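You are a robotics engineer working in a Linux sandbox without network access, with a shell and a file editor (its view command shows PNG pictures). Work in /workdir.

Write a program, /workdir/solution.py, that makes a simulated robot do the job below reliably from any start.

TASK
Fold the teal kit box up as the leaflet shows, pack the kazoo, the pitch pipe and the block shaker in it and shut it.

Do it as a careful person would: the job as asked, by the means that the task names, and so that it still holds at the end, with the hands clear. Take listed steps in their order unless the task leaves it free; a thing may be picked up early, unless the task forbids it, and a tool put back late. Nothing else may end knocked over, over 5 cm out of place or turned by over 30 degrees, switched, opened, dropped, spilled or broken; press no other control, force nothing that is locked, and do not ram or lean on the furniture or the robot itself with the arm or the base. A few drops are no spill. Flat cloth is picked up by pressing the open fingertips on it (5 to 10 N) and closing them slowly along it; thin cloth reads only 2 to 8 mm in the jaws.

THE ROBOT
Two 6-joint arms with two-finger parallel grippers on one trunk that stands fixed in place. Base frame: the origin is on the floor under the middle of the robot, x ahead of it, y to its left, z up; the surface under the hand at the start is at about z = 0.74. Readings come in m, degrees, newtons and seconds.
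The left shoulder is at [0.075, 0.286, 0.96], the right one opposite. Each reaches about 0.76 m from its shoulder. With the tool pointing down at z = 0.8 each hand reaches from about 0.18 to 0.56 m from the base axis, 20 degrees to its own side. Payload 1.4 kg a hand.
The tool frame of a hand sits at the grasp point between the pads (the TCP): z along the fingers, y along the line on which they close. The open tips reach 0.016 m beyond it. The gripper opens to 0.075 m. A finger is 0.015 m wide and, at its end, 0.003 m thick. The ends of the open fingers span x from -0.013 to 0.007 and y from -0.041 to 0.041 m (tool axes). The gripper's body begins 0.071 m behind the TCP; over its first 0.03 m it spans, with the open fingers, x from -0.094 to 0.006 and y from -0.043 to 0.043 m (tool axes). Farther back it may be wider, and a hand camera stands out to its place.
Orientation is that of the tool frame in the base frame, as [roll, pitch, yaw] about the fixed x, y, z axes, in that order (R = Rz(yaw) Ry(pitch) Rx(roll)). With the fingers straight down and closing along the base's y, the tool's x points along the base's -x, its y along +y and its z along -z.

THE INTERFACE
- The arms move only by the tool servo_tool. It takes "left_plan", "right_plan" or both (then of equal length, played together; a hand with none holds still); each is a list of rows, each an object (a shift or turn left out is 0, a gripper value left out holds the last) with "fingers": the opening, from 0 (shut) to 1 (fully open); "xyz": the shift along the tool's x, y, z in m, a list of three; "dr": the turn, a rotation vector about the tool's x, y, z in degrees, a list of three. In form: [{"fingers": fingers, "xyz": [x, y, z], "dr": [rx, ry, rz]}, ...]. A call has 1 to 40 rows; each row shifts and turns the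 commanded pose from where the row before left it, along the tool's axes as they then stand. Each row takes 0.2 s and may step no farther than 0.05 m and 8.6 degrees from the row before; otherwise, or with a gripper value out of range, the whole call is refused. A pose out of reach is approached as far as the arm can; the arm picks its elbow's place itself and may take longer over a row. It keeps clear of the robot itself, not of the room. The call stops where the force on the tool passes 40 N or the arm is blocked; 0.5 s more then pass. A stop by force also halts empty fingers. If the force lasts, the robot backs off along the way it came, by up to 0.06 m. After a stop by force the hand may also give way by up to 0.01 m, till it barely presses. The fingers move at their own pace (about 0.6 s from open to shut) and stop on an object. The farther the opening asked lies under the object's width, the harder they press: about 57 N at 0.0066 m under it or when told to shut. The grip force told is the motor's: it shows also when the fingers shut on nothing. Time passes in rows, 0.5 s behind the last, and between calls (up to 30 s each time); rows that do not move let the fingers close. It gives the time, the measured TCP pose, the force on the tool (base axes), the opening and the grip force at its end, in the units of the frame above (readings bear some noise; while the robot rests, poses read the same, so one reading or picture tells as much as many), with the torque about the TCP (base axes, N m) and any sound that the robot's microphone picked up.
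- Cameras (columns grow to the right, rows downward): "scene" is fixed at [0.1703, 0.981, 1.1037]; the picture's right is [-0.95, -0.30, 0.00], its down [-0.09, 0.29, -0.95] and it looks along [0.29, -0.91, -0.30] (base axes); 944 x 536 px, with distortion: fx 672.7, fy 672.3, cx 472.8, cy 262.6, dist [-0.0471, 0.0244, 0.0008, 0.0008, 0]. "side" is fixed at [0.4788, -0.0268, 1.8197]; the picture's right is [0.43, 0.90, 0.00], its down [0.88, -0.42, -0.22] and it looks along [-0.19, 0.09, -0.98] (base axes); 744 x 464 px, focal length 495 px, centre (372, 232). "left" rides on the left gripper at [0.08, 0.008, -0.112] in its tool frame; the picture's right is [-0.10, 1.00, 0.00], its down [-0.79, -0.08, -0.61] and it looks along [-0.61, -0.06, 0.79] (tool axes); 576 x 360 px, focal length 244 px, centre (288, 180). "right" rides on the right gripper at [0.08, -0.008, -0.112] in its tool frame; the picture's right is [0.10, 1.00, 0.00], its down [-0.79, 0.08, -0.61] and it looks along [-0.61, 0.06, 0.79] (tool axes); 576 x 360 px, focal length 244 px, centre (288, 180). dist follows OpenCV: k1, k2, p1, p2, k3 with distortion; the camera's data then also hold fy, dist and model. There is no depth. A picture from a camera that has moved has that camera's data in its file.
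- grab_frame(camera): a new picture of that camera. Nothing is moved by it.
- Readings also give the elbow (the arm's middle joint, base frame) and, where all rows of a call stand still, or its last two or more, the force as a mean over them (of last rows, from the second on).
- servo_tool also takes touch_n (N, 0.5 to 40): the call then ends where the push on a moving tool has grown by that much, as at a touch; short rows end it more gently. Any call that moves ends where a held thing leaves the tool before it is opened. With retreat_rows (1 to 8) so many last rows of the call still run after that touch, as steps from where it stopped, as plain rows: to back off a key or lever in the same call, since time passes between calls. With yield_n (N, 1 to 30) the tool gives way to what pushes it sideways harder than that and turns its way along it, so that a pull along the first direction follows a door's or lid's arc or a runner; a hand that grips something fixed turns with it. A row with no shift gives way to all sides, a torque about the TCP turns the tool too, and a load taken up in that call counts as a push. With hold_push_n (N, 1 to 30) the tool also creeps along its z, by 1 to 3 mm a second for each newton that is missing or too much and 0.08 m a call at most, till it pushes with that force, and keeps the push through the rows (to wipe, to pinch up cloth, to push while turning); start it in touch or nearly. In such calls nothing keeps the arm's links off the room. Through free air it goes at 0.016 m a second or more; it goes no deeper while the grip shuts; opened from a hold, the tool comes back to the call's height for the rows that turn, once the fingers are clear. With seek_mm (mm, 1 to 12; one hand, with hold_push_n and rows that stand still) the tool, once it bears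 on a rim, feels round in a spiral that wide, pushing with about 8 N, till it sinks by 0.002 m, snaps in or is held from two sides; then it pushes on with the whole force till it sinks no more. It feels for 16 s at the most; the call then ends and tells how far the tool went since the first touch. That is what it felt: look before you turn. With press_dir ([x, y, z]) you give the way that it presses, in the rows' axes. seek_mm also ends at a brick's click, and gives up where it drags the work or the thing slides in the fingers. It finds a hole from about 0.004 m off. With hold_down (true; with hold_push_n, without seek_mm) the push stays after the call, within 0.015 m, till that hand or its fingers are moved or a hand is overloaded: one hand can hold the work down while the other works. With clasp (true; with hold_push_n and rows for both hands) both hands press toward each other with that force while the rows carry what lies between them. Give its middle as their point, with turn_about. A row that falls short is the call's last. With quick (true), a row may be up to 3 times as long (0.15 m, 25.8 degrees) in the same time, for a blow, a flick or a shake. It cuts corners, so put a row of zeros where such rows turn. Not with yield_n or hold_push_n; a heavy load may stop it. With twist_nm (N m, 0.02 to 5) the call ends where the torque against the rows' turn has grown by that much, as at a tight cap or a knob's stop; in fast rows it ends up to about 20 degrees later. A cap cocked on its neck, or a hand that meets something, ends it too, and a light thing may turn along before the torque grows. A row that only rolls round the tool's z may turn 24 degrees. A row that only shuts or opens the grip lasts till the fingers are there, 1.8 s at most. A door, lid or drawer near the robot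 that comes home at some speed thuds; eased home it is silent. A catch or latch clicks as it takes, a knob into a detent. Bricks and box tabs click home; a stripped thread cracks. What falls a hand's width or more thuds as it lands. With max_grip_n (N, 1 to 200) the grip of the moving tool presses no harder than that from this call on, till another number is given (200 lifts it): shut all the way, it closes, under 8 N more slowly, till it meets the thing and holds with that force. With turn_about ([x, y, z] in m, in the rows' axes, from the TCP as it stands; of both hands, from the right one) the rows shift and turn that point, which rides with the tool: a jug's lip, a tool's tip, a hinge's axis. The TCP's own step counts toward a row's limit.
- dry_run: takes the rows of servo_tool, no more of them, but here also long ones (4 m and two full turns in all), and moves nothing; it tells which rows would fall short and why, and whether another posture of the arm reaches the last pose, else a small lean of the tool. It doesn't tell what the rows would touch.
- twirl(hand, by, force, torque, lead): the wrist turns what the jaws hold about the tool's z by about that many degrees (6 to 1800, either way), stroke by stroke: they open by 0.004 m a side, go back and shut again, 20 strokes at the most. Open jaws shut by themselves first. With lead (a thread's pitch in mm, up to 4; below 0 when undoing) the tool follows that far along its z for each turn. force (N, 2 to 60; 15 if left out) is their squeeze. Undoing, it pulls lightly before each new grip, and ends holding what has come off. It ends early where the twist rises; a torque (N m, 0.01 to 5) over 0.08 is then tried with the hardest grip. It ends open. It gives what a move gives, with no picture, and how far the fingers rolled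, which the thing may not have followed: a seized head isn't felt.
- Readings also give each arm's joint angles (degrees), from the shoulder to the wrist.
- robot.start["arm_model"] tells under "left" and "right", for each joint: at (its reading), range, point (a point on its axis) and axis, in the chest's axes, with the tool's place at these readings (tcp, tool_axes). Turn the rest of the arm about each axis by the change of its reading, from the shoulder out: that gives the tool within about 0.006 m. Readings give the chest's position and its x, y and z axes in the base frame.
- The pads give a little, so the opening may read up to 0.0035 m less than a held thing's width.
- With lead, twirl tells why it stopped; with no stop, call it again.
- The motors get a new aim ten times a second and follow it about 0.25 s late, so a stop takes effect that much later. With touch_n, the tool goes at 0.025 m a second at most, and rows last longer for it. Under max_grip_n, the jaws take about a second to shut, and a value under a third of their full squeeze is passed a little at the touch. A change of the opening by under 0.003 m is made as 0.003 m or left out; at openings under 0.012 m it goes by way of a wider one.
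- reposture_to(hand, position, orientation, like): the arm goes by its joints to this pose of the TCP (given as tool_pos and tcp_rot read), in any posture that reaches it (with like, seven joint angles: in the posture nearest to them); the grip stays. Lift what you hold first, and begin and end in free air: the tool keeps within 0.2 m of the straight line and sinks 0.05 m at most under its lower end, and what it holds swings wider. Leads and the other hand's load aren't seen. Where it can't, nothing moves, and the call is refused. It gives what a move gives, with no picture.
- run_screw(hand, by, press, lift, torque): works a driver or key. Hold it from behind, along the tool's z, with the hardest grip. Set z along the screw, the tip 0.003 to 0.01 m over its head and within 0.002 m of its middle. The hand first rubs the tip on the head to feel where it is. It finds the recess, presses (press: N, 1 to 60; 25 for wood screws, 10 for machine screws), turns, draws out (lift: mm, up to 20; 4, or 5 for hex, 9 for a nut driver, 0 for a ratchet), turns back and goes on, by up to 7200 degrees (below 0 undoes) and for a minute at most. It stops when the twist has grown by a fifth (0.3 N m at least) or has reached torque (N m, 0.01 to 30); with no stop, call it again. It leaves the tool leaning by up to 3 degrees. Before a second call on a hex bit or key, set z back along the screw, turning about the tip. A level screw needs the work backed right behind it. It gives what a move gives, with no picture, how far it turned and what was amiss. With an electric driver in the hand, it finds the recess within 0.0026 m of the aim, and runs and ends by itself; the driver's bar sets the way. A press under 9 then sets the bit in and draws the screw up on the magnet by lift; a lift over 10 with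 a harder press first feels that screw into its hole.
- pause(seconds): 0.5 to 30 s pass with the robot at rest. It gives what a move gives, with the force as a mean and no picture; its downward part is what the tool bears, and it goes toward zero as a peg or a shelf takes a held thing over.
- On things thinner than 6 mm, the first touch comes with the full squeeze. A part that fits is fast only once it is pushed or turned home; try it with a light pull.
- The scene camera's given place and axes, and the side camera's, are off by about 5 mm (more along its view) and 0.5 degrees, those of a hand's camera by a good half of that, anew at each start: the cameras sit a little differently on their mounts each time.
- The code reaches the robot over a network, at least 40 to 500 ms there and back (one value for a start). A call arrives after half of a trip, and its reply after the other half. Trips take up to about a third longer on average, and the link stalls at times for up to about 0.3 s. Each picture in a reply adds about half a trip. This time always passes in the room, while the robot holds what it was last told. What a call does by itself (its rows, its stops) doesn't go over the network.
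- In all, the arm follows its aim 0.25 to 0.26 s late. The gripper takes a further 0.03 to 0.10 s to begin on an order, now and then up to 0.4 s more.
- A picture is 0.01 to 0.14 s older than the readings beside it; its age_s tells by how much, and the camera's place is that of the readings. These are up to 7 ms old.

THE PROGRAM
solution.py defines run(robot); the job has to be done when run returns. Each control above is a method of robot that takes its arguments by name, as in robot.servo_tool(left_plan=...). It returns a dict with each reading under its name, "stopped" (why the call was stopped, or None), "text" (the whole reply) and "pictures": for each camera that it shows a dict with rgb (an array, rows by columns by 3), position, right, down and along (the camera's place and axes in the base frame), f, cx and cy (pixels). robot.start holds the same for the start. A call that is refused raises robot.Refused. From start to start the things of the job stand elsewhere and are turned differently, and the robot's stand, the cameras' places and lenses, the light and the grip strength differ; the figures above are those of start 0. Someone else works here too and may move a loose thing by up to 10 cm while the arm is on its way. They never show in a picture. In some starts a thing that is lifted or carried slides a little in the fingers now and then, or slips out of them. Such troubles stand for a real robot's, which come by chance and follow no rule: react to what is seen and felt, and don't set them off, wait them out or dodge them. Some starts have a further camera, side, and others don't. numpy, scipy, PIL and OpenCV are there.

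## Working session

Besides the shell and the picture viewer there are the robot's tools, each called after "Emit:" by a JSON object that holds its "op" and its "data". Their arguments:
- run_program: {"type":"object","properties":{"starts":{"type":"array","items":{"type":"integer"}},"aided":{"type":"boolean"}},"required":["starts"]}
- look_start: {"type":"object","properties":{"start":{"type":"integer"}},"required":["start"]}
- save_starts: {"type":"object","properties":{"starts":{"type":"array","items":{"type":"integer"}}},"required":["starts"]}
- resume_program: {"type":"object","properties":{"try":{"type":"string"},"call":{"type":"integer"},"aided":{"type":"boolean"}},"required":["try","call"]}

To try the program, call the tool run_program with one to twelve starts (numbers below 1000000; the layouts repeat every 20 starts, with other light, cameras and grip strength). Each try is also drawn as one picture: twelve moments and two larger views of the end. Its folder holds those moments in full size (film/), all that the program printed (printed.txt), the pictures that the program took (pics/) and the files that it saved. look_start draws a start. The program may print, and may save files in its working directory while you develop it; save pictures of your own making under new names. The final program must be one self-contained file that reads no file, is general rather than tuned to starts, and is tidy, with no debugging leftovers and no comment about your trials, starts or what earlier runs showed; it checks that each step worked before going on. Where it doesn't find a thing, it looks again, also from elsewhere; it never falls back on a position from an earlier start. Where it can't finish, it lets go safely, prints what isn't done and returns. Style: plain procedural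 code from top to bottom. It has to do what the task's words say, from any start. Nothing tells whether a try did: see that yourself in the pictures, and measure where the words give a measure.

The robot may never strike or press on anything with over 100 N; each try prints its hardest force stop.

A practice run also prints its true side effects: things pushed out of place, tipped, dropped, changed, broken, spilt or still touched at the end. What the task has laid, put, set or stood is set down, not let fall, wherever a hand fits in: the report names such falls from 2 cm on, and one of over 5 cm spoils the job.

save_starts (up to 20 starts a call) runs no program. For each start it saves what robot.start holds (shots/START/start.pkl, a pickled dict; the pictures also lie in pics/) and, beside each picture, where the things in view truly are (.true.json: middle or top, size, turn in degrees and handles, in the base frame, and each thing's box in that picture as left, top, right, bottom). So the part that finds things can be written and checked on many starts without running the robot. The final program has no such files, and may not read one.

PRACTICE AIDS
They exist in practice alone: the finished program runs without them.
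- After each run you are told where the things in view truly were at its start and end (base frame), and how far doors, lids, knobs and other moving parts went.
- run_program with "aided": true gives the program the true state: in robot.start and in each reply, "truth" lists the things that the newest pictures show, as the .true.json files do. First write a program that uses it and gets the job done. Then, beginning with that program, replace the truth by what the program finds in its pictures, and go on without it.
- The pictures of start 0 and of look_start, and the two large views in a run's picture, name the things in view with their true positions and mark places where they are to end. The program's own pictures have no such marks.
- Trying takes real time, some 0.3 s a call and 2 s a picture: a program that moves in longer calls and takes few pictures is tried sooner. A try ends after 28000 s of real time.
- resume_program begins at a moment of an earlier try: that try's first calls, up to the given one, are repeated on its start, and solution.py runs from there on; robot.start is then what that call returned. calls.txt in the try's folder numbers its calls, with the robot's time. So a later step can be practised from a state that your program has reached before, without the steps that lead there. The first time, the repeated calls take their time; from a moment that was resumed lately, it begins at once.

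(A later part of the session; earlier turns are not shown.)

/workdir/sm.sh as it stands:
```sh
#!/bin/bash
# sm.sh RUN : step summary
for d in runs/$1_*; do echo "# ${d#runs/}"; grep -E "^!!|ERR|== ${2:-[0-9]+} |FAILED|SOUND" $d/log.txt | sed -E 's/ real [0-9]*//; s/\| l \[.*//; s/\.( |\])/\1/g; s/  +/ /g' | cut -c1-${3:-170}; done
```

Emit:
{"op": "run_program", "data": {"starts": [1,2,4,6,7,9,10,11], "aided": true}}

```text
start 1: the program ran to its end; ended at 3113 s after 1099 calls; force stops 0; side effects: none; picture: runs/092_start1/film.png
truly, at the start (base frame, m): teal kit box middle [0.292, -0.078, 0.741], turned 6.0 degrees; kazoo middle [0.223, -0.314, 0.753], turned -73.0 degrees; teal kit box inside top [0.291, -0.076, 0.743], turned 6.0 degrees; pitch pipe middle [0.32, -0.317, 0.749], turned 89.0 degrees; block shaker middle [0.429, -0.406, 0.755], turned 8.0 degrees; teal kit box back wall middle [0.28, 0.031, 0.741], turned to -0.0 degrees (shut 90.0, open 0.0); teal kit box left back ear middle [0.177, 0.02, 0.741], turned to 0.0 degrees (shut 90.0, open 0.0); teal kit box inner wall middle [0.308, -0.237, 0.741], turned to 0.0 degrees (shut 90.0, open 0.0); teal kit box right back ear middle [0.384, 0.041, 0.741], turned to 0.0 degrees (shut 90.0, open 0.0); teal kit box left side middle [0.188, -0.088, 0.741], turned to 0.0 degrees (shut 90.0, open 0.0); teal kit box wall top middle [0.306, -0.212, 0.741], turned to -0.0 degrees (shut 90.0, open 0.0); teal kit box lid middle [0.269, 0.135, 0.741], turned to 0.0 degrees (shut 90.0, open 0.0); teal kit box right side middle [0.395, -0.067, 0.741], turned to 0.0 degrees (shut 90.0, open 0.0); teal kit box front wall middle [0.303, -0.186, 0.741], turned to -0.0 degrees (shut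 90.0, open 0.0); teal kit box left lid wing middle [0.175, 0.128, 0.741], turned to 0.0 degrees (shut 90.0, open 0.0); teal kit box left front ear middle [0.2, -0.2, 0.741], turned to -0.0 degrees (shut 90.0, open 0.0)
truly, at the end (base frame, m): teal kit box middle [0.355, 0.099, 0.741], turned -2.0 degrees; kazoo middle [0.317, 0.086, 0.756], turned 87.0 degrees; teal kit box inside top [0.355, 0.101, 0.743], turned -2.0 degrees; pitch pipe middle [0.378, 0.047, 0.752], turned 137.0 degrees; block shaker middle [0.378, 0.128, 0.758], turned 88.0 degrees; teal kit box lid flap middle [0.357, 0.157, 0.946], turned to 27.6 degrees (shut 90.0, open 0.0); teal kit box lid middle [0.359, 0.192, 0.855], turned to 55.0 degrees (shut 90.0, open 0.0); teal kit box left lid wing middle [0.281, 0.177, 0.853], turned to 89.8 degrees (shut 90.0, open 0.0); teal kit box right lid wing middle [0.434, 0.171, 0.853], turned to 91.7 degrees (shut 90.0, open 0.0); yellow patch lead middle [0.295, -0.607, 0.743]; red patch lead middle [0.375, -0.607, 0.743]; teal kit box back wall middle [0.359, 0.2, 0.759], turned to 50.8 degrees (shut 90.0, open 0.0); blue patch lead middle [0.215, -0.607, 0.743]; teal kit box left back ear middle [0.302, 0.186, 0.764], turned to 86.1 degrees (shut 90.0, open 0.0); yellow patch lead middle [0.455, -0.607, 0.743]; teal kit box right back ear middle [0.414, 0.18, 0.764], turned to 89.0 degrees (shut 90.0, open 0.0)
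truly, parts that move: teal kit box back wall turns from 90 (shut) to 0 (open) degrees: -0 at the start, -0.1 to 90.6 on the way, 50.8 at the end; teal kit box left back ear turns from 90 (shut) to 0 (open) degrees: 0 at the start, -0.3 to 144.3 on the way, 86.1 at the end; teal kit box inner wall turns from 90 (shut) to 0 (open) degrees: 0 at the start, 0 to 123.2 on the way, 94.8 at the end; teal kit box right back ear turns from 90 (shut) to 0 (open) degrees: 0 at the start, -1 to 151.2 on the way, 89 at the end; teal kit box left side turns from 90 (shut) to 0 (open) degrees: 0 at the start, 0 to 134.3 on the way, 89 at the end; teal kit box wall top turns from 90 (shut) to 0 (open) degrees: -0 at the start, -1.8 to 84.8 on the way, 84.2 at the end; teal kit box lid turns from 90 (shut) to 0 (open) degrees: 0 at the start, 0 to 91.4 on the way, 55 at the end; teal kit box right side turns from 90 (shut) to 0 (open) degrees: 0 at the start, 0 to 134.7 on the way, 89.9 at the end

start 2: the program ran to its end; ended at 1064 s after 407 calls; force stops 0; side effects: none; picture: runs/092_start2/film.png
truly, at the start (base frame, m): teal kit box middle [0.378, 0.158, 0.741], turned 11.0 degrees; kazoo middle [0.453, -0.155, 0.753], turned -132.0 degrees; teal kit box inside top [0.378, 0.16, 0.743], turned 11.0 degrees; pitch pipe middle [0.569, -0.071, 0.749], turned 15.0 degrees; block shaker middle [0.473, -0.063, 0.755], turned 17.0 degrees; teal kit box left front ear middle [0.297, 0.029, 0.741], turned to -0.0 degrees (shut 90.0, open 0.0); teal kit box inner wall middle [0.408, 0.0, 0.741], turned to 0.0 degrees (shut 90.0, open 0.0); teal kit box wall top middle [0.403, 0.025, 0.741], turned to -0.0 degrees (shut 90.0, open 0.0); teal kit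 box left side middle [0.276, 0.139, 0.741], turned to 0.0 degrees (shut 90.0, open 0.0); teal kit box front wall middle [0.399, 0.051, 0.741], turned to -0.0 degrees (shut 90.0, open 0.0); teal kit box left back ear middle [0.256, 0.246, 0.741], turned to 0.0 degrees (shut 90.0, open 0.0); teal kit box back wall middle [0.358, 0.265, 0.741], turned to -0.0 degrees (shut 90.0, open 0.0); teal kit box right front ear middle [0.501, 0.067, 0.741], turned to -0.0 degrees (shut 90.0, open 0.0); teal kit box left lid wing middle [0.246, 0.353, 0.741], turned to 0.0 degrees (shut 90.0, open 0.0); teal kit box right side middle [0.481, 0.177, 0.741], turned to 0.0 degrees (shut 90.0, open 0.0); teal kit box lid middle [0.339, 0.368, 0.741], turned to 0.0 degrees (shut 90.0, open 0.0)
truly, at the end (base frame, m): teal kit box middle [0.353, 0.052, 0.742], turned -3.0 degrees; kazoo middle [0.453, -0.155, 0.753], turned -132.0 degrees; teal kit box inside top [0.353, 0.053, 0.743], turned -3.0 degrees; pitch pipe middle [0.569, -0.071, 0.749], turned 15.0 degrees; block shaker middle [0.367, -0.213, 0.755], turned 16.0 degrees; blue patch lead middle [0.365, -0.457, 0.743]; teal kit box lid flap middle [0.369, 0.364, 0.742], turned to 0.0 degrees (shut 90.0, open 0.0); yellow patch lead middle [0.445, -0.457, 0.743]; blue patch plug middle [0.345, -0.562, 0.747], turned 111.0 degrees; blue patch plug middle [0.385, -0.562, 0.747], turned 12.0 degrees; teal kit box left lid wing middle [0.27, 0.272, 0.742], turned to 0.1 degrees (shut 90.0, open 0.0); teal kit box lid middle [0.364, 0.264, 0.741], turned to 0.0 degrees (shut 90.0, open 0.0); yellow patch plug middle [0.425, -0.562, 0.747], turned 171.0 degrees; yellow patch plug middle [0.465, -0.562, 0.747], turned 14.0 degrees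; red patch lead middle [0.525, -0.457, 0.743]; teal kit box right lid wing middle [0.458, 0.262, 0.742], turned to 0.2 degrees (shut 90.0, open 0.0)
truly, parts that move: teal kit box left front ear turns from 90 (shut) to 0 (open) degrees: -0 at the start, -0 to 137.6 on the way, 81.8 at the end; teal kit box inner wall turns from 90 (shut) to 0 (open) degrees: 0 at the start, -0.2 to 133.6 on the way, 70 at the end; teal kit box wall top turns from 90 (shut) to 0 (open) degrees: -0 at the start, -0.2 to 58.3 on the way, 25.1 at the end; teal kit box left side turns from 90 (shut) to 0 (open) degrees: 0 at the start, 0 to 129.3 on the way, 77 at the end; teal kit box front wall turns from 90 (shut) to 0 (open) degrees: -0 at the start, -0.1 to 91 on the way, 52.1 at the end; teal kit box left back ear turns from 90 (shut) to 0 (open) degrees: 0 at the start, -1.5 to 148.3 on the way, 87.8 at the end; teal kit box back wall turns from 90 (shut) to 0 (open) degrees: -0 at the start, -0.1 to 0.3 on the way, -0 at the end; teal kit box right front ear turns from 90 (shut) to 0 (open) degrees: -0 at the start, -0 to 144.8 on the way, 86.4 at the end

start 4: the program ran to its end; ended at 2728 s after 954 calls; force stops 0; side effects: none; picture: runs/092_start4/film.png
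truly, at the start (base frame, m): teal kit box middle [0.391, 0.055, 0.741], turned 30.0 degrees; kazoo middle [0.284, -0.3, 0.753], turned 66.0 degrees; teal kit box inside top [0.39, 0.056, 0.743], turned 30.0 degrees; pitch pipe middle [0.558, -0.14, 0.749], turned 61.0 degrees; block shaker middle [0.508, -0.235, 0.755], turned 60.0 degrees; teal kit box left back ear middle [0.246, 0.096, 0.741], turned to 0.0 degrees (shut 90.0, open 0.0); teal kit box left side middle [0.301, 0.002, 0.741], turned to 0.0 degrees (shut 90.0, open 0.0); teal kit box back wall middle [0.335, 0.149, 0.741], turned to -0.0 degrees (shut 90.0, open 0.0); teal kit box left front ear middle [0.358, -0.094, 0.741], turned to -0.0 degrees (shut 90.0, open 0.0); teal kit box left lid wing middle [0.2, 0.194, 0.741], turned to 0.0 degrees (shut 90.0, open 0.0); blue patch lead middle [0.315, -0.507, 0.743]; teal kit box lid middle [0.283, 0.239, 0.741], turned to 0.0 degrees (shut 90.0, open 0.0); yellow patch lead middle [0.395, -0.507, 0.743]; teal kit box front wall middle [0.446, -0.039, 0.741], turned to -0.0 degrees (shut 90.0, open 0.0); teal kit box right back ear middle [0.425, 0.201, 0.741], turned to 0.0 degrees (shut 90.0, open 0.0); teal kit box inner wall middle [0.472, -0.084, 0.741], turned to 0.0 degrees (shut 90.0, open 0.0)
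truly, at the end (base frame, m): teal kit box middle [0.358, 0.059, 0.741], turned 1.0 degrees; kazoo middle [0.284, -0.3, 0.753], turned 66.0 degrees; teal kit box inside top [0.358, 0.06, 0.743], turned 1.0 degrees; pitch pipe middle [0.558, -0.14, 0.749], turned 61.0 degrees; block shaker middle [0.508, -0.235, 0.755], turned 60.0 degrees; teal kit box lid flap middle [0.352, 0.371, 0.742], turned to 0.1 degrees (shut 90.0, open 0.0); blue patch lead middle [0.315, -0.507, 0.743]; yellow patch lead middle [0.395, -0.507, 0.743]; teal kit box lid middle [0.354, 0.272, 0.742], turned to -0.0 degrees (shut 90.0, open 0.0); teal kit box right lid wing middle [0.431, 0.276, 0.759], turned to 89.6 degrees (shut 90.0, open 0.0); teal kit box left lid wing middle [0.259, 0.273, 0.742], turned to 0.0 degrees (shut 90.0, open 0.0); red patch lead middle [0.475, -0.507, 0.743]; blue patch plug middle [0.335, -0.612, 0.747], turned 12.0 degrees; blue patch plug middle [0.295, -0.612, 0.747], turned 111.0 degrees; yellow patch plug middle [0.375, -0.612, 0.747], turned 171.0 degrees; yellow patch plug middle [0.415, -0.612, 0.747], turned 14.0 degrees
truly, parts that move: teal kit box left back ear turns from 90 (shut) to 0 (open) degrees: 0 at the start, -1.5 to 143.1 on the way, 84.4 at the end; teal kit box left side turns from 90 (shut) to 0 (open) degrees: 0 at the start, 0 to 134.9 on the way, 88.6 at the end; teal kit box back wall turns from 90 (shut) to 0 (open) degrees: -0 at the start, -0.1 to -0 on the way, 0 at the end; teal kit box left front ear turns from 90 (shut) to 0 (open) degrees: -0 at the start, -1.2 to 141 on the way, 89.6 at the end; teal kit box left lid wing turns from 90 (shut) to 0 (open) degrees: 0 at the start, 0 to 1.4 on the way, 0 at the end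; teal kit box lid turns from 90 (shut) to 0 (open) degrees: 0 at the start, 0 to 0.1 on the way, -0 at the end; teal kit box front wall turns from 90 (shut) to 0 (open) degrees: -0 at the start, -0.1 to 90.6 on the way, 89.5 at the end; teal kit box right back ear turns from 90 (shut) to 0 (open) degrees: 0 at the start, 0 to 141.5 on the way, 83.3 at the end

start 6: the program ran to its end; ended at 2517 s after 971 calls; force stops 0; side effects: none; picture: runs/092_start6/film.png
truly, at the start (base frame, m): teal kit box middle [0.482, 0.163, 0.741], turned 24.0 degrees; kazoo middle [0.415, -0.081, 0.753], turned -4.0 degrees; teal kit box inside top [0.482, 0.164, 0.743], turned 24.0 degrees; pitch pipe middle [0.545, -0.192, 0.749], turned -105.0 degrees; block shaker middle [0.706, -0.077, 0.755], turned 180.0 degrees; teal kit box left side middle [0.387, 0.12, 0.741], turned to 0.0 degrees (shut 90.0, open 0.0); teal kit box left back ear middle [0.343, 0.219, 0.741], turned to 0.0 degrees (shut 90.0, open 0.0); teal kit box left front ear middle [0.433, 0.018, 0.741], turned to -0.0 degrees (shut 90.0, open 0.0); teal kit box back wall middle [0.437, 0.262, 0.741], turned to -0.0 degrees (shut 90.0, open 0.0); teal kit box front wall middle [0.527, 0.063, 0.741], turned to -0.0 degrees (shut 90.0, open 0.0); teal kit box left lid wing middle [0.307, 0.321, 0.741], turned to 0.0 degrees (shut 90.0, open 0.0); teal kit box wall top middle [0.538, 0.04, 0.741], turned to -0.0 degrees (shut 90.0, open 0.0); teal kit box inner wall middle [0.548, 0.016, 0.741], turned to 0.0 degrees (shut 90.0, open 0.0); teal kit box lid middle [0.394, 0.357, 0.741], turned to 0.0 degrees (shut 90.0, open 0.0); teal kit box right side middle [0.577, 0.206, 0.741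], turned to 0.0 degrees (shut 90.0, open 0.0); teal kit box right back ear middle [0.532, 0.305, 0.741], turned to 0.0 degrees (shut 90.0, open 0.0)
truly, at the end (base frame, m): teal kit box middle [0.363, 0.038, 0.741], turned -2.0 degrees; kazoo middle [0.328, 0.034, 0.756], turned 89.0 degrees; teal kit box inside top [0.363, 0.039, 0.743], turned -2.0 degrees; pitch pipe middle [0.386, 0.0, 0.752], turned -29.0 degrees; block shaker middle [0.389, 0.079, 0.758], turned -92.0 degrees; blue patch lead middle [0.416, -0.457, 0.743]; blue patch plug middle [0.395, -0.562, 0.747], turned 111.0 degrees; yellow patch lead middle [0.495, -0.456, 0.743]; blue patch plug middle [0.435, -0.562, 0.747], turned 12.0 degrees; yellow patch plug middle [0.475, -0.562, 0.747], turned 171.0 degrees; yellow patch plug middle [0.515, -0.562, 0.747], turned 14.0 degrees; red patch lead middle [0.575, -0.457, 0.743]; red patch plug middle [0.555, -0.562, 0.747], turned 128.0 degrees; teal kit box left back ear middle [0.31, 0.123, 0.764], turned to 89.3 degrees (shut 90.0, open 0.0); teal kit box back wall middle [0.366, 0.125, 0.764], turned to 87.2 degrees (shut 90.0, open 0.0); teal kit box right back ear middle [0.422, 0.119, 0.764], turned to 89.4 degrees (shut 90.0, open 0.0)
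truly, parts that move: teal kit box left side turns from 90 (shut) to 0 (open) degrees: 0 at the start, 0 to 131 on the way, 89.2 at the end; teal kit box left back ear turns from 90 (shut) to 0 (open) degrees: 0 at the start, 0 to 143.6 on the way, 89.3 at the end; teal kit box left front ear turns from 90 (shut) to 0 (open) degrees: -0 at the start, -0 to 140.4 on the way, 89.6 at the end; teal kit box back wall turns from 90 (shut) to 0 (open) degrees: -0 at the start, -0.1 to 90.6 on the way, 87.2 at the end; teal kit box front wall turns from 90 (shut) to 0 (open) degrees: -0 at the start, -0.1 to 90.6 on the way, 89.3 at the end; teal kit box left lid wing turns from 90 (shut) to 0 (open) degrees: 0 at the start, 0 to 154.1 on the way, 90.8 at the end; teal kit box wall top turns from 90 (shut) to 0 (open) degrees: -0 at the start, -0.2 to 90.8 on the way, 90.1 at the end; teal kit box inner wall turns from 90 (shut) to 0 (open) degrees: 0 at the start, -14.8 to 101.9 on the way, 89 at the end

start 7: the program ran to its end; ended at 2440 s after 852 calls; force stops 0; side effects: none; picture: runs/092_start7/film.png
truly, at the start (base frame, m): teal kit box middle [0.311, 0.119, 0.741], turned -3.0 degrees; kazoo middle [0.35, -0.164, 0.753], turned -100.0 degrees; teal kit box inside top [0.311, 0.12, 0.743], turned -3.0 degrees; pitch pipe middle [0.553, -0.202, 0.749], turned 152.0 degrees; block shaker middle [0.551, -0.072, 0.755], turned -151.0 degrees; teal kit box inner wall middle [0.303, -0.042, 0.741], turned to 0.0 degrees (shut 90.0, open 0.0); teal kit box wall top middle [0.304, -0.016, 0.741], turned to -0.0 degrees (shut 90.0, open 0.0); teal kit box right side middle [0.415, 0.114, 0.741], turned to 0.0 degrees (shut 90.0,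 open 0.0); teal kit box left side middle [0.207, 0.124, 0.741], turned to 0.0 degrees (shut 90.0, open 0.0); teal kit box back wall middle [0.316, 0.228, 0.741], turned to -0.0 degrees (shut 90.0, open 0.0); teal kit box front wall middle [0.306, 0.01, 0.741], turned to -0.0 degrees (shut 90.0, open 0.0); teal kit box right front ear middle [0.41, 0.002, 0.741], turned to -0.0 degrees (shut 90.0, open 0.0); teal kit box right back ear middle [0.42, 0.222, 0.741], turned to 0.0 degrees (shut 90.0, open 0.0); teal kit box left back ear middle [0.212, 0.232, 0.741], turned to 0.0 degrees (shut 90.0, open 0.0); teal kit box left front ear middle [0.202, 0.012, 0.741], turned to -0.0 degrees (shut 90.0, open 0.0); teal kit box lid middle [0.321, 0.332, 0.741], turned to 0.0 degrees (shut 90.0, open 0.0)
truly, at the end (base frame, m): teal kit box middle [0.35, 0.047, 0.741], turned 1.0 degrees; kazoo middle [0.31, 0.057, 0.756], turned -88.0 degrees; teal kit box inside top [0.35, 0.049, 0.743], turned 1.0 degrees; pitch pipe middle [0.375, 0.009, 0.752], turned -129.0 degrees; block shaker middle [0.374, 0.082, 0.758], turned -89.0 degrees; teal kit box lid flap middle [0.346, 0.299, 0.887], turned to 48.9 degrees (shut 90.0, open 0.0); yellow patch lead middle [0.345, -0.457, 0.743]; teal kit box left lid wing middle [0.272, 0.225, 0.834], turned to 93.9 degrees (shut 90.0, open 0.0); teal kit box lid middle [0.347, 0.234, 0.819], turned to 0.0 degrees (shut 90.0, open 0.0); blue patch lead middle [0.265, -0.457, 0.743]; red patch lead middle [0.425, -0.457, 0.743]; teal kit box right lid wing middle [0.424, 0.227, 0.835], turned to 91.9 degrees (shut 90.0, open 0.0); yellow patch plug middle [0.325, -0.562, 0.747], turned 171.0 degrees; blue patch plug middle [0.285,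 -0.562, 0.747], turned 12.0 degrees; yellow patch plug middle [0.365, -0.562, 0.747], turned 14.0 degrees; blue patch plug middle [0.245, -0.562, 0.747], turned 111.0 degrees
truly, parts that move: teal kit box inner wall turns from 90 (shut) to 0 (open) degrees: 0 at the start, 0 to 124.2 on the way, 99 at the end; teal kit box wall top turns from 90 (shut) to 0 (open) degrees: -0 at the start, -1.7 to 80.5 on the way, 80 at the end; teal kit box right side turns from 90 (shut) to 0 (open) degrees: 0 at the start, 0 to 134.7 on the way, 88.9 at the end; teal kit box left side turns from 90 (shut) to 0 (open) degrees: 0 at the start, 0 to 128.8 on the way, 88.6 at the end; teal kit box back wall turns from 90 (shut) to 0 (open) degrees: -0 at the start, -0.1 to 81.5 on the way, 37.7 at the end; teal kit box front wall turns from 90 (shut) to 0 (open) degrees: -0 at the start, -0.1 to 91.4 on the way, 89.4 at the end; teal kit box right front ear turns from 90 (shut) to 0 (open) degrees: -0 at the start, -1 to 148.4 on the way, 89.6 at the end; teal kit box right back ear turns from 90 (shut) to 0 (open) degrees: 0 at the start, -0.9 to 145 on the way, 86.2 at the end

start 9: the program ran to its end; ended at 2752 s after 858 calls; force stops 0; side effects: none; picture: runs/092_start9/film.png
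truly, at the start (base frame, m): teal kit box middle [0.392, -0.092, 0.741], turned -8.0 degrees; kazoo middle [0.24, -0.278, 0.753], turned 141.0 degrees; teal kit box inside top [0.393, -0.09, 0.743], turned -8.0 degrees; pitch pipe middle [0.529, -0.315, 0.749], turned 5.0 degrees; block shaker middle [0.327, -0.362, 0.755], turned -92.0 degrees; teal kit box left side middle [0.289, -0.078, 0.741], turned to 0.0 degrees (shut 90.0, open 0.0); teal kit box left back ear middle [0.304, 0.03, 0.741], turned to 0.0 degrees (shut 90.0, open 0.0); teal kit box inner wall middle [0.371, -0.251, 0.741], turned to 0.0 degrees (shut 90.0, open 0.0); teal kit box wall top middle [0.374, -0.226, 0.741], turned to -0.0 degrees (shut 90.0, open 0.0); teal kit box left front ear middle [0.274, -0.189, 0.741], turned to -0.0 degrees (shut 90.0, open 0.0); teal kit box back wall middle [0.407, 0.016, 0.741], turned to -0.0 degrees (shut 90.0, open 0.0); teal kit box front wall middle [0.378, -0.2, 0.741], turned to -0.0 degrees (shut 90.0, open 0.0); teal kit box left lid wing middle [0.328, 0.135, 0.741], turned to 0.0 degrees (shut 90.0, open 0.0); teal kit box lid middle [0.421, 0.119, 0.741], turned to 0.0 degrees (shut 90.0, open 0.0); teal kit box right front ear middle [0.48, -0.217, 0.741], turned to -0.0 degrees (shut 90.0, open 0.0); blue patch lead middle [0.265, -0.557, 0.743]
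truly, at the end (base frame, m): teal kit box middle [0.354, 0.036, 0.741], turned -1.0 degrees; kazoo middle [0.24, -0.278, 0.753], turned 141.0 degrees; teal kit box inside top [0.354, 0.038, 0.743], turned -1.0 degrees; pitch pipe middle [0.529, -0.315, 0.749], turned 5.0 degrees; block shaker middle [0.327, -0.362, 0.755], turned -92.0 degrees; teal kit box lid flap middle [0.358, 0.349, 0.742], turned to 0.1 degrees (shut 90.0, open 0.0); yellow patch lead middle [0.345, -0.557, 0.743]; blue patch lead middle [0.265, -0.557, 0.743]; teal kit box lid middle [0.356, 0.25, 0.742], turned to -0.0 degrees (shut 90.0, open 0.0); red patch lead middle [0.425, -0.557, 0.743]; teal kit box right lid wing middle [0.433, 0.252, 0.759], turned to 92.3 degrees (shut 90.0, open 0.0); teal kit box left lid wing middle [0.262, 0.254, 0.742], turned to 0.1 degrees (shut 90.0, open 0.0); yellow patch plug middle [0.325, -0.662, 0.747], turned 171.0 degrees; blue patch plug middle [0.285, -0.662, 0.747], turned 12.0 degrees; yellow patch plug middle [0.365, -0.662, 0.747], turned 14.0 degrees; yellow patch lead middle [0.505, -0.557, 0.743]
truly, parts that move: teal kit box left side turns from 90 (shut) to 0 (open) degrees: 0 at the start, 0 to 129.7 on the way, 88.6 at the end; teal kit box left back ear turns from 90 (shut) to 0 (open) degrees: 0 at the start, -0.4 to 144.5 on the way, 85.3 at the end; teal kit box inner wall turns from 90 (shut) to 0 (open) degrees: 0 at the start, 0 to 125.3 on the way, 99.6 at the end; teal kit box wall top turns from 90 (shut) to 0 (open) degrees: -0 at the start, -1.7 to 81 on the way, 79.3 at the end; teal kit box left front ear turns from 90 (shut) to 0 (open) degrees: -0 at the start, -0 to 143.8 on the way, 89.6 at the end; teal kit box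 back wall turns from 90 (shut) to 0 (open) degrees: -0 at the start, -0.1 to 0.2 on the way, 0 at the end; teal kit box front wall turns from 90 (shut) to 0 (open) degrees: -0 at the start, -0.1 to 91 on the way, 89.5 at the end; teal kit box left lid wing turns from 90 (shut) to 0 (open) degrees: 0 at the start, 0 to 0.1 on the way, 0.1 at the end

start 10: the program ran to its end; ended at 1874 s after 741 calls; force stops 0; side effects: none; picture: runs/092_start10/film.png
truly, at the start (base frame, m): teal kit box middle [0.384, 0.251, 0.741], turned -10.0 degrees; kazoo middle [0.447, -0.129, 0.753], turned -170.0 degrees; teal kit box inside top [0.385, 0.253, 0.743], turned -10.0 degrees; pitch pipe middle [0.426, -0.013, 0.749], turned -10.0 degrees; block shaker middle [0.29, -0.006, 0.755], turned 150.0 degrees; teal kit box left side middle [0.282, 0.269, 0.741], turned to 0.0 degrees (shut 90.0, open 0.0); teal kit box left front ear middle [0.263, 0.159, 0.741], turned to -0.0 degrees (shut 90.0, open 0.0); teal kit box front wall middle [0.365, 0.143, 0.741], turned to -0.0 degrees (shut 90.0, open 0.0); teal kit box wall top middle [0.361, 0.118, 0.741], turned to -0.0 degrees (shut 90.0, open 0.0); teal kit box inner wall middle [0.357, 0.093, 0.741], turned to 0.0 degrees (shut 90.0, open 0.0); teal kit box left back ear middle [0.301, 0.376, 0.741], turned to 0.0 degrees (shut 90.0, open 0.0); teal kit box back wall middle [0.403, 0.359, 0.741], turned to -0.0 degrees (shut 90.0, open 0.0); blue patch lead middle [0.316, -0.407, 0.743]; teal kit box right side middle [0.487, 0.233, 0.741], turned to 0.0 degrees (shut 90.0, open 0.0); teal kit box right front ear middle [0.467, 0.123, 0.741], turned to -0.0 degrees (shut 90.0, open 0.0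); blue patch plug middle [0.295, -0.512, 0.747], turned 111.0 degrees
truly, at the end (base frame, m): teal kit box middle [0.361, 0.048, 0.741], turned 0.0 degrees; kazoo middle [0.454, -0.167, 0.753], turned -178.0 degrees; teal kit box inside top [0.361, 0.049, 0.743], turned 0.0 degrees; pitch pipe middle [0.453, -0.128, 0.749], turned -11.0 degrees; block shaker middle [0.379, -0.208, 0.755], turned -177.0 degrees; teal kit box lid flap middle [0.359, 0.301, 0.886], turned to 46.0 degrees (shut 90.0, open 0.0); blue patch lead middle [0.316, -0.407, 0.743]; teal kit box left lid wing middle [0.283, 0.226, 0.834], turned to 92.2 degrees (shut 90.0, open 0.0); teal kit box lid middle [0.359, 0.235, 0.819], turned to -0.0 degrees (shut 90.0, open 0.0); yellow patch lead middle [0.395, -0.406, 0.743]; blue patch plug middle [0.335, -0.512, 0.747], turned 12.0 degrees; blue patch plug middle [0.295, -0.512, 0.747], turned 111.0 degrees; yellow patch plug middle [0.375, -0.512, 0.747], turned 171.0 degrees; teal kit box right lid wing middle [0.436, 0.227, 0.834], turned to 89.5 degrees (shut 90.0, open 0.0); yellow patch plug middle [0.415, -0.512, 0.747], turned 14.0 degrees; red patch plug middle [0.455, -0.512, 0.747], turned 128.0 degrees
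truly, parts that move: teal kit box left side turns from 90 (shut) to 0 (open) degrees: 0 at the start, 0 to 131.6 on the way, 88.6 at the end; teal kit box left front ear turns from 90 (shut) to 0 (open) degrees: -0 at the start, -0 to 143.2 on the way, 89.6 at the end; teal kit box front wall turns from 90 (shut) to 0 (open) degrees: -0 at the start, -0.1 to 90.6 on the way, 89.5 at the end; teal kit box wall top turns from 90 (shut) to 0 (open) degrees: -0 at the start, -1.7 to 80.1 on the way, 79.5 at the end; teal kit box inner wall turns from 90 (shut) to 0 (open) degrees: 0 at the start, 0 to 125.8 on the way, 99.5 at the end; teal kit box left back ear turns from 90 (shut) to 0 (open) degrees: 0 at the start, -1 to 141.7 on the way, 84.4 at the end; teal kit box back wall turns from 90 (shut) to 0 (open) degrees: -0 at the start, -0.1 to 81.8 on the way, 37.6 at the end; teal kit box right side turns from 90 (shut) to 0 (open) degrees: 0 at the start, 0 to 124.3 on the way, 89.1 at the end

start 11: the program ran to its end; ended at 1705 s after 627 calls; force stops 0; side effects: none; picture: runs/092_start11/film.png
truly, at the start (base frame, m): teal kit box middle [0.321, 0.02, 0.741], turned -15.0 degrees; kazoo middle [0.266, -0.29, 0.753], turned -101.0 degrees; teal kit box inside top [0.322, 0.021, 0.743], turned -15.0 degrees; pitch pipe middle [0.479, -0.306, 0.749], turned 161.0 degrees; block shaker middle [0.452, -0.212, 0.755], turned -53.0 degrees; teal kit box left side middle [0.22, 0.046, 0.741], turned to 0.0 degrees (shut 90.0, open 0.0); teal kit box front wall middle [0.294, -0.086, 0.741], turned to -0.0 degrees (shut 90.0, open 0.0); teal kit box left front ear middle [0.193, -0.062, 0.741], turned to -0.0 degrees (shut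 90.0, open 0.0); teal kit box wall top middle [0.287, -0.111, 0.741], turned to -0.0 degrees (shut 90.0, open 0.0); teal kit box back wall middle [0.349, 0.125, 0.741], turned to -0.0 degrees (shut 90.0, open 0.0); teal kit box left back ear middle [0.248, 0.151, 0.741], turned to 0.0 degrees (shut 90.0, open 0.0); teal kit box right side middle [0.422, -0.007, 0.741], turned to 0.0 degrees (shut 90.0, open 0.0); teal kit box inner wall middle [0.281, -0.136, 0.741], turned to 0.0 degrees (shut 90.0, open 0.0); teal kit box right front ear middle [0.394, -0.115, 0.741], turned to -0.0 degrees (shut 90.0, open 0.0); teal kit box right back ear middle [0.449, 0.099, 0.741], turned to 0.0 degrees (shut 90.0, open 0.0); teal kit box lid middle [0.375, 0.226, 0.741], turned to 0.0 degrees (shut 90.0, open 0.0)
truly, at the end (base frame, m): teal kit box middle [0.358, 0.042, 0.741], turned 2.0 degrees; kazoo middle [0.266, -0.29, 0.753], turned -101.0 degrees; teal kit box inside top [0.358, 0.044, 0.743], turned 2.0 degrees; pitch pipe middle [0.479, -0.306, 0.749], turned 161.0 degrees; block shaker middle [0.452, -0.212, 0.755], turned -53.0 degrees; teal kit box lid flap middle [0.348, 0.355, 0.742], turned to 0.1 degrees (shut 90.0, open 0.0); yellow patch lead middle [0.345, -0.557, 0.743]; blue patch lead middle [0.265, -0.557, 0.743]; teal kit box right lid wing middle [0.428, 0.261, 0.759], turned to 90.8 degrees (shut 90.0, open 0.0); teal kit box lid middle [0.351, 0.255, 0.742], turned to -0.0 degrees (shut 90.0, open 0.0); teal kit box left lid wing middle [0.257, 0.255, 0.742], turned to 0.0 degrees (shut 90.0, open 0.0); red patch lead middle [0.425, -0.557, 0.743]; yellow patch plug middle [0.325, -0.662, 0.747], turned 171.0 degrees; blue patch plug middle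 [0.285, -0.662, 0.747], turned 12.0 degrees; yellow patch lead middle [0.505, -0.557, 0.743]; yellow patch plug middle [0.365, -0.662, 0.747], turned 14.0 degrees
truly, parts that move: teal kit box left side turns from 90 (shut) to 0 (open) degrees: 0 at the start, 0 to 134.4 on the way, 88.6 at the end; teal kit box front wall turns from 90 (shut) to 0 (open) degrees: -0 at the start, -0.1 to 90.7 on the way, 89.5 at the end; teal kit box left front ear turns from 90 (shut) to 0 (open) degrees: -0 at the start, -0.5 to 146 on the way, 89.6 at the end; teal kit box wall top turns from 90 (shut) to 0 (open) degrees: -0 at the start, -1.7 to 80.4 on the way, 79.4 at the end; teal kit box back wall turns from 90 (shut) to 0 (open) degrees: -0 at the start, -0.1 to 0.2 on the way, 0 at the end; teal kit box left back ear turns from 90 (shut) to 0 (open) degrees: 0 at the start, -0.5 to 140.4 on the way, 82.8 at the end; teal kit box right side turns from 90 (shut) to 0 (open) degrees: 0 at the start, 0 to 123.7 on the way, 89.6 at the end; teal kit box inner wall turns from 90 (shut) to 0 (open) degrees: 0 at the start, 0 to 137.9 on the way, 99.5 at the end
```

```bash
cd /workdir; ./sm.sh 092 '12' 150 | grep -v "click" | grep -v FAILED
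```

```text
# 092_start1
!! Trying to shut the lid: the lid does not stay shut.
!! Trying to shut the lid: the lid does not stay shut.
!! Trying to shut the lid: the left hand cannot reach [0.369, 0.412, 0.93].
!! Trying to shut the lid: the left hand cannot reach [0.373, 0.419, 0.93].
!! Not done: shut the lid.
# 092_start10
!! Trying to make room for the folding: the fingers missed the block shaker.
!! Trying to fold the lid's wings and flap up: the near wing does not stay up.
!! Trying to pack the instruments: the pitch pipe is out of reach.
!! Trying to pack the instruments: the pitch pipe is out of reach.
!! Trying to pack the instruments: the pitch pipe is out of reach.
!! Trying to pack the instruments: the pitch pipe is out of reach.
!! Not done: pack the instruments; shut the lid.
# 092_start11
!! Trying to fold the lid's wings and flap up: the left hand cannot reach [0.254, 0.273, 0.742].
!! Trying to fold the lid's wings and flap up: the left hand cannot reach [0.254, 0.273, 0.742].
!! Trying to fold the lid's wings and flap up: the left hand cannot reach [0.254, 0.273, 0.742].
!! Trying to fold the lid's wings and flap up: the near wing does not stay up.
!! Not done: fold the lid's wings and flap up; square the back ears; fold the back wall up; pack the instruments; shut the lid.
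# 092_start2
!! Trying to lock the inner wall: a move was cut short (out of reach).
!! Trying to lock the inner wall: the inner wall does not fold down over the ears.
!! Trying to lock the inner wall: the inner wall does not fold down over the ears.
!! Trying to lock the inner wall: the inner wall does not fold down over the ears.
!! Not done: lock the inner wall; fold the lid's wings and flap up; square the back ears; fold the back wall up; pack the instruments; shut the lid.
# 092_start4
!! Trying to fold the lid's wings and flap up: the near wing does not stay up.
!! Trying to fold the lid's wings and flap up: the near wing does not stay up.
!! Trying to fold the lid's wings and flap up: the near wing does not stay up.
!! Trying to fold the lid's wings and flap up: the near wing does not stay up.
!! Not done: fold the lid's wings and flap up; square the back ears; fold the back wall up; pack the instruments; shut the lid.
# 092_start6
!! Trying to crease the inner wall: the box has slid from its place.
!! Trying to crease the inner wall: the box has slid from its place.
!! Trying to fold the lid's wings and flap up: the far wing does not stay up.
!! Trying to shut the lid: a move was cut short (out of reach).
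!! Trying to shut the lid: a move was cut short (out of reach).
!! Trying to shut the lid: the box does not look as it should.
!! Trying to shut the lid: a move was cut short (out of reach).
!! Not done: shut the lid.
# 092_start7
!! Trying to fold the lid's wings and flap up: the near wing does not stay up.
!! Trying to shut the lid: the box does not look as it should.
!! Trying to shut the lid: the box does not look as it should.
!! Trying to shut the lid: the box does not look as it should.
!! Trying to shut the lid: the box does not look as it should.
!! Not done: shut the lid.
# 092_start9
!! Trying to fold the lid's wings and flap up: the far wing does not stay up.
!! Trying to fold the lid's wings and flap up: the far wing does not stay up.
!! Trying to fold the lid's wings and flap up: the far wing does not stay up.
!! Trying to fold the lid's wings and flap up: the far wing does not stay up.
!! Not done: fold the lid's wings and flap up; square the back ears; fold the back wall up; pack the instruments; shut the lid.
```

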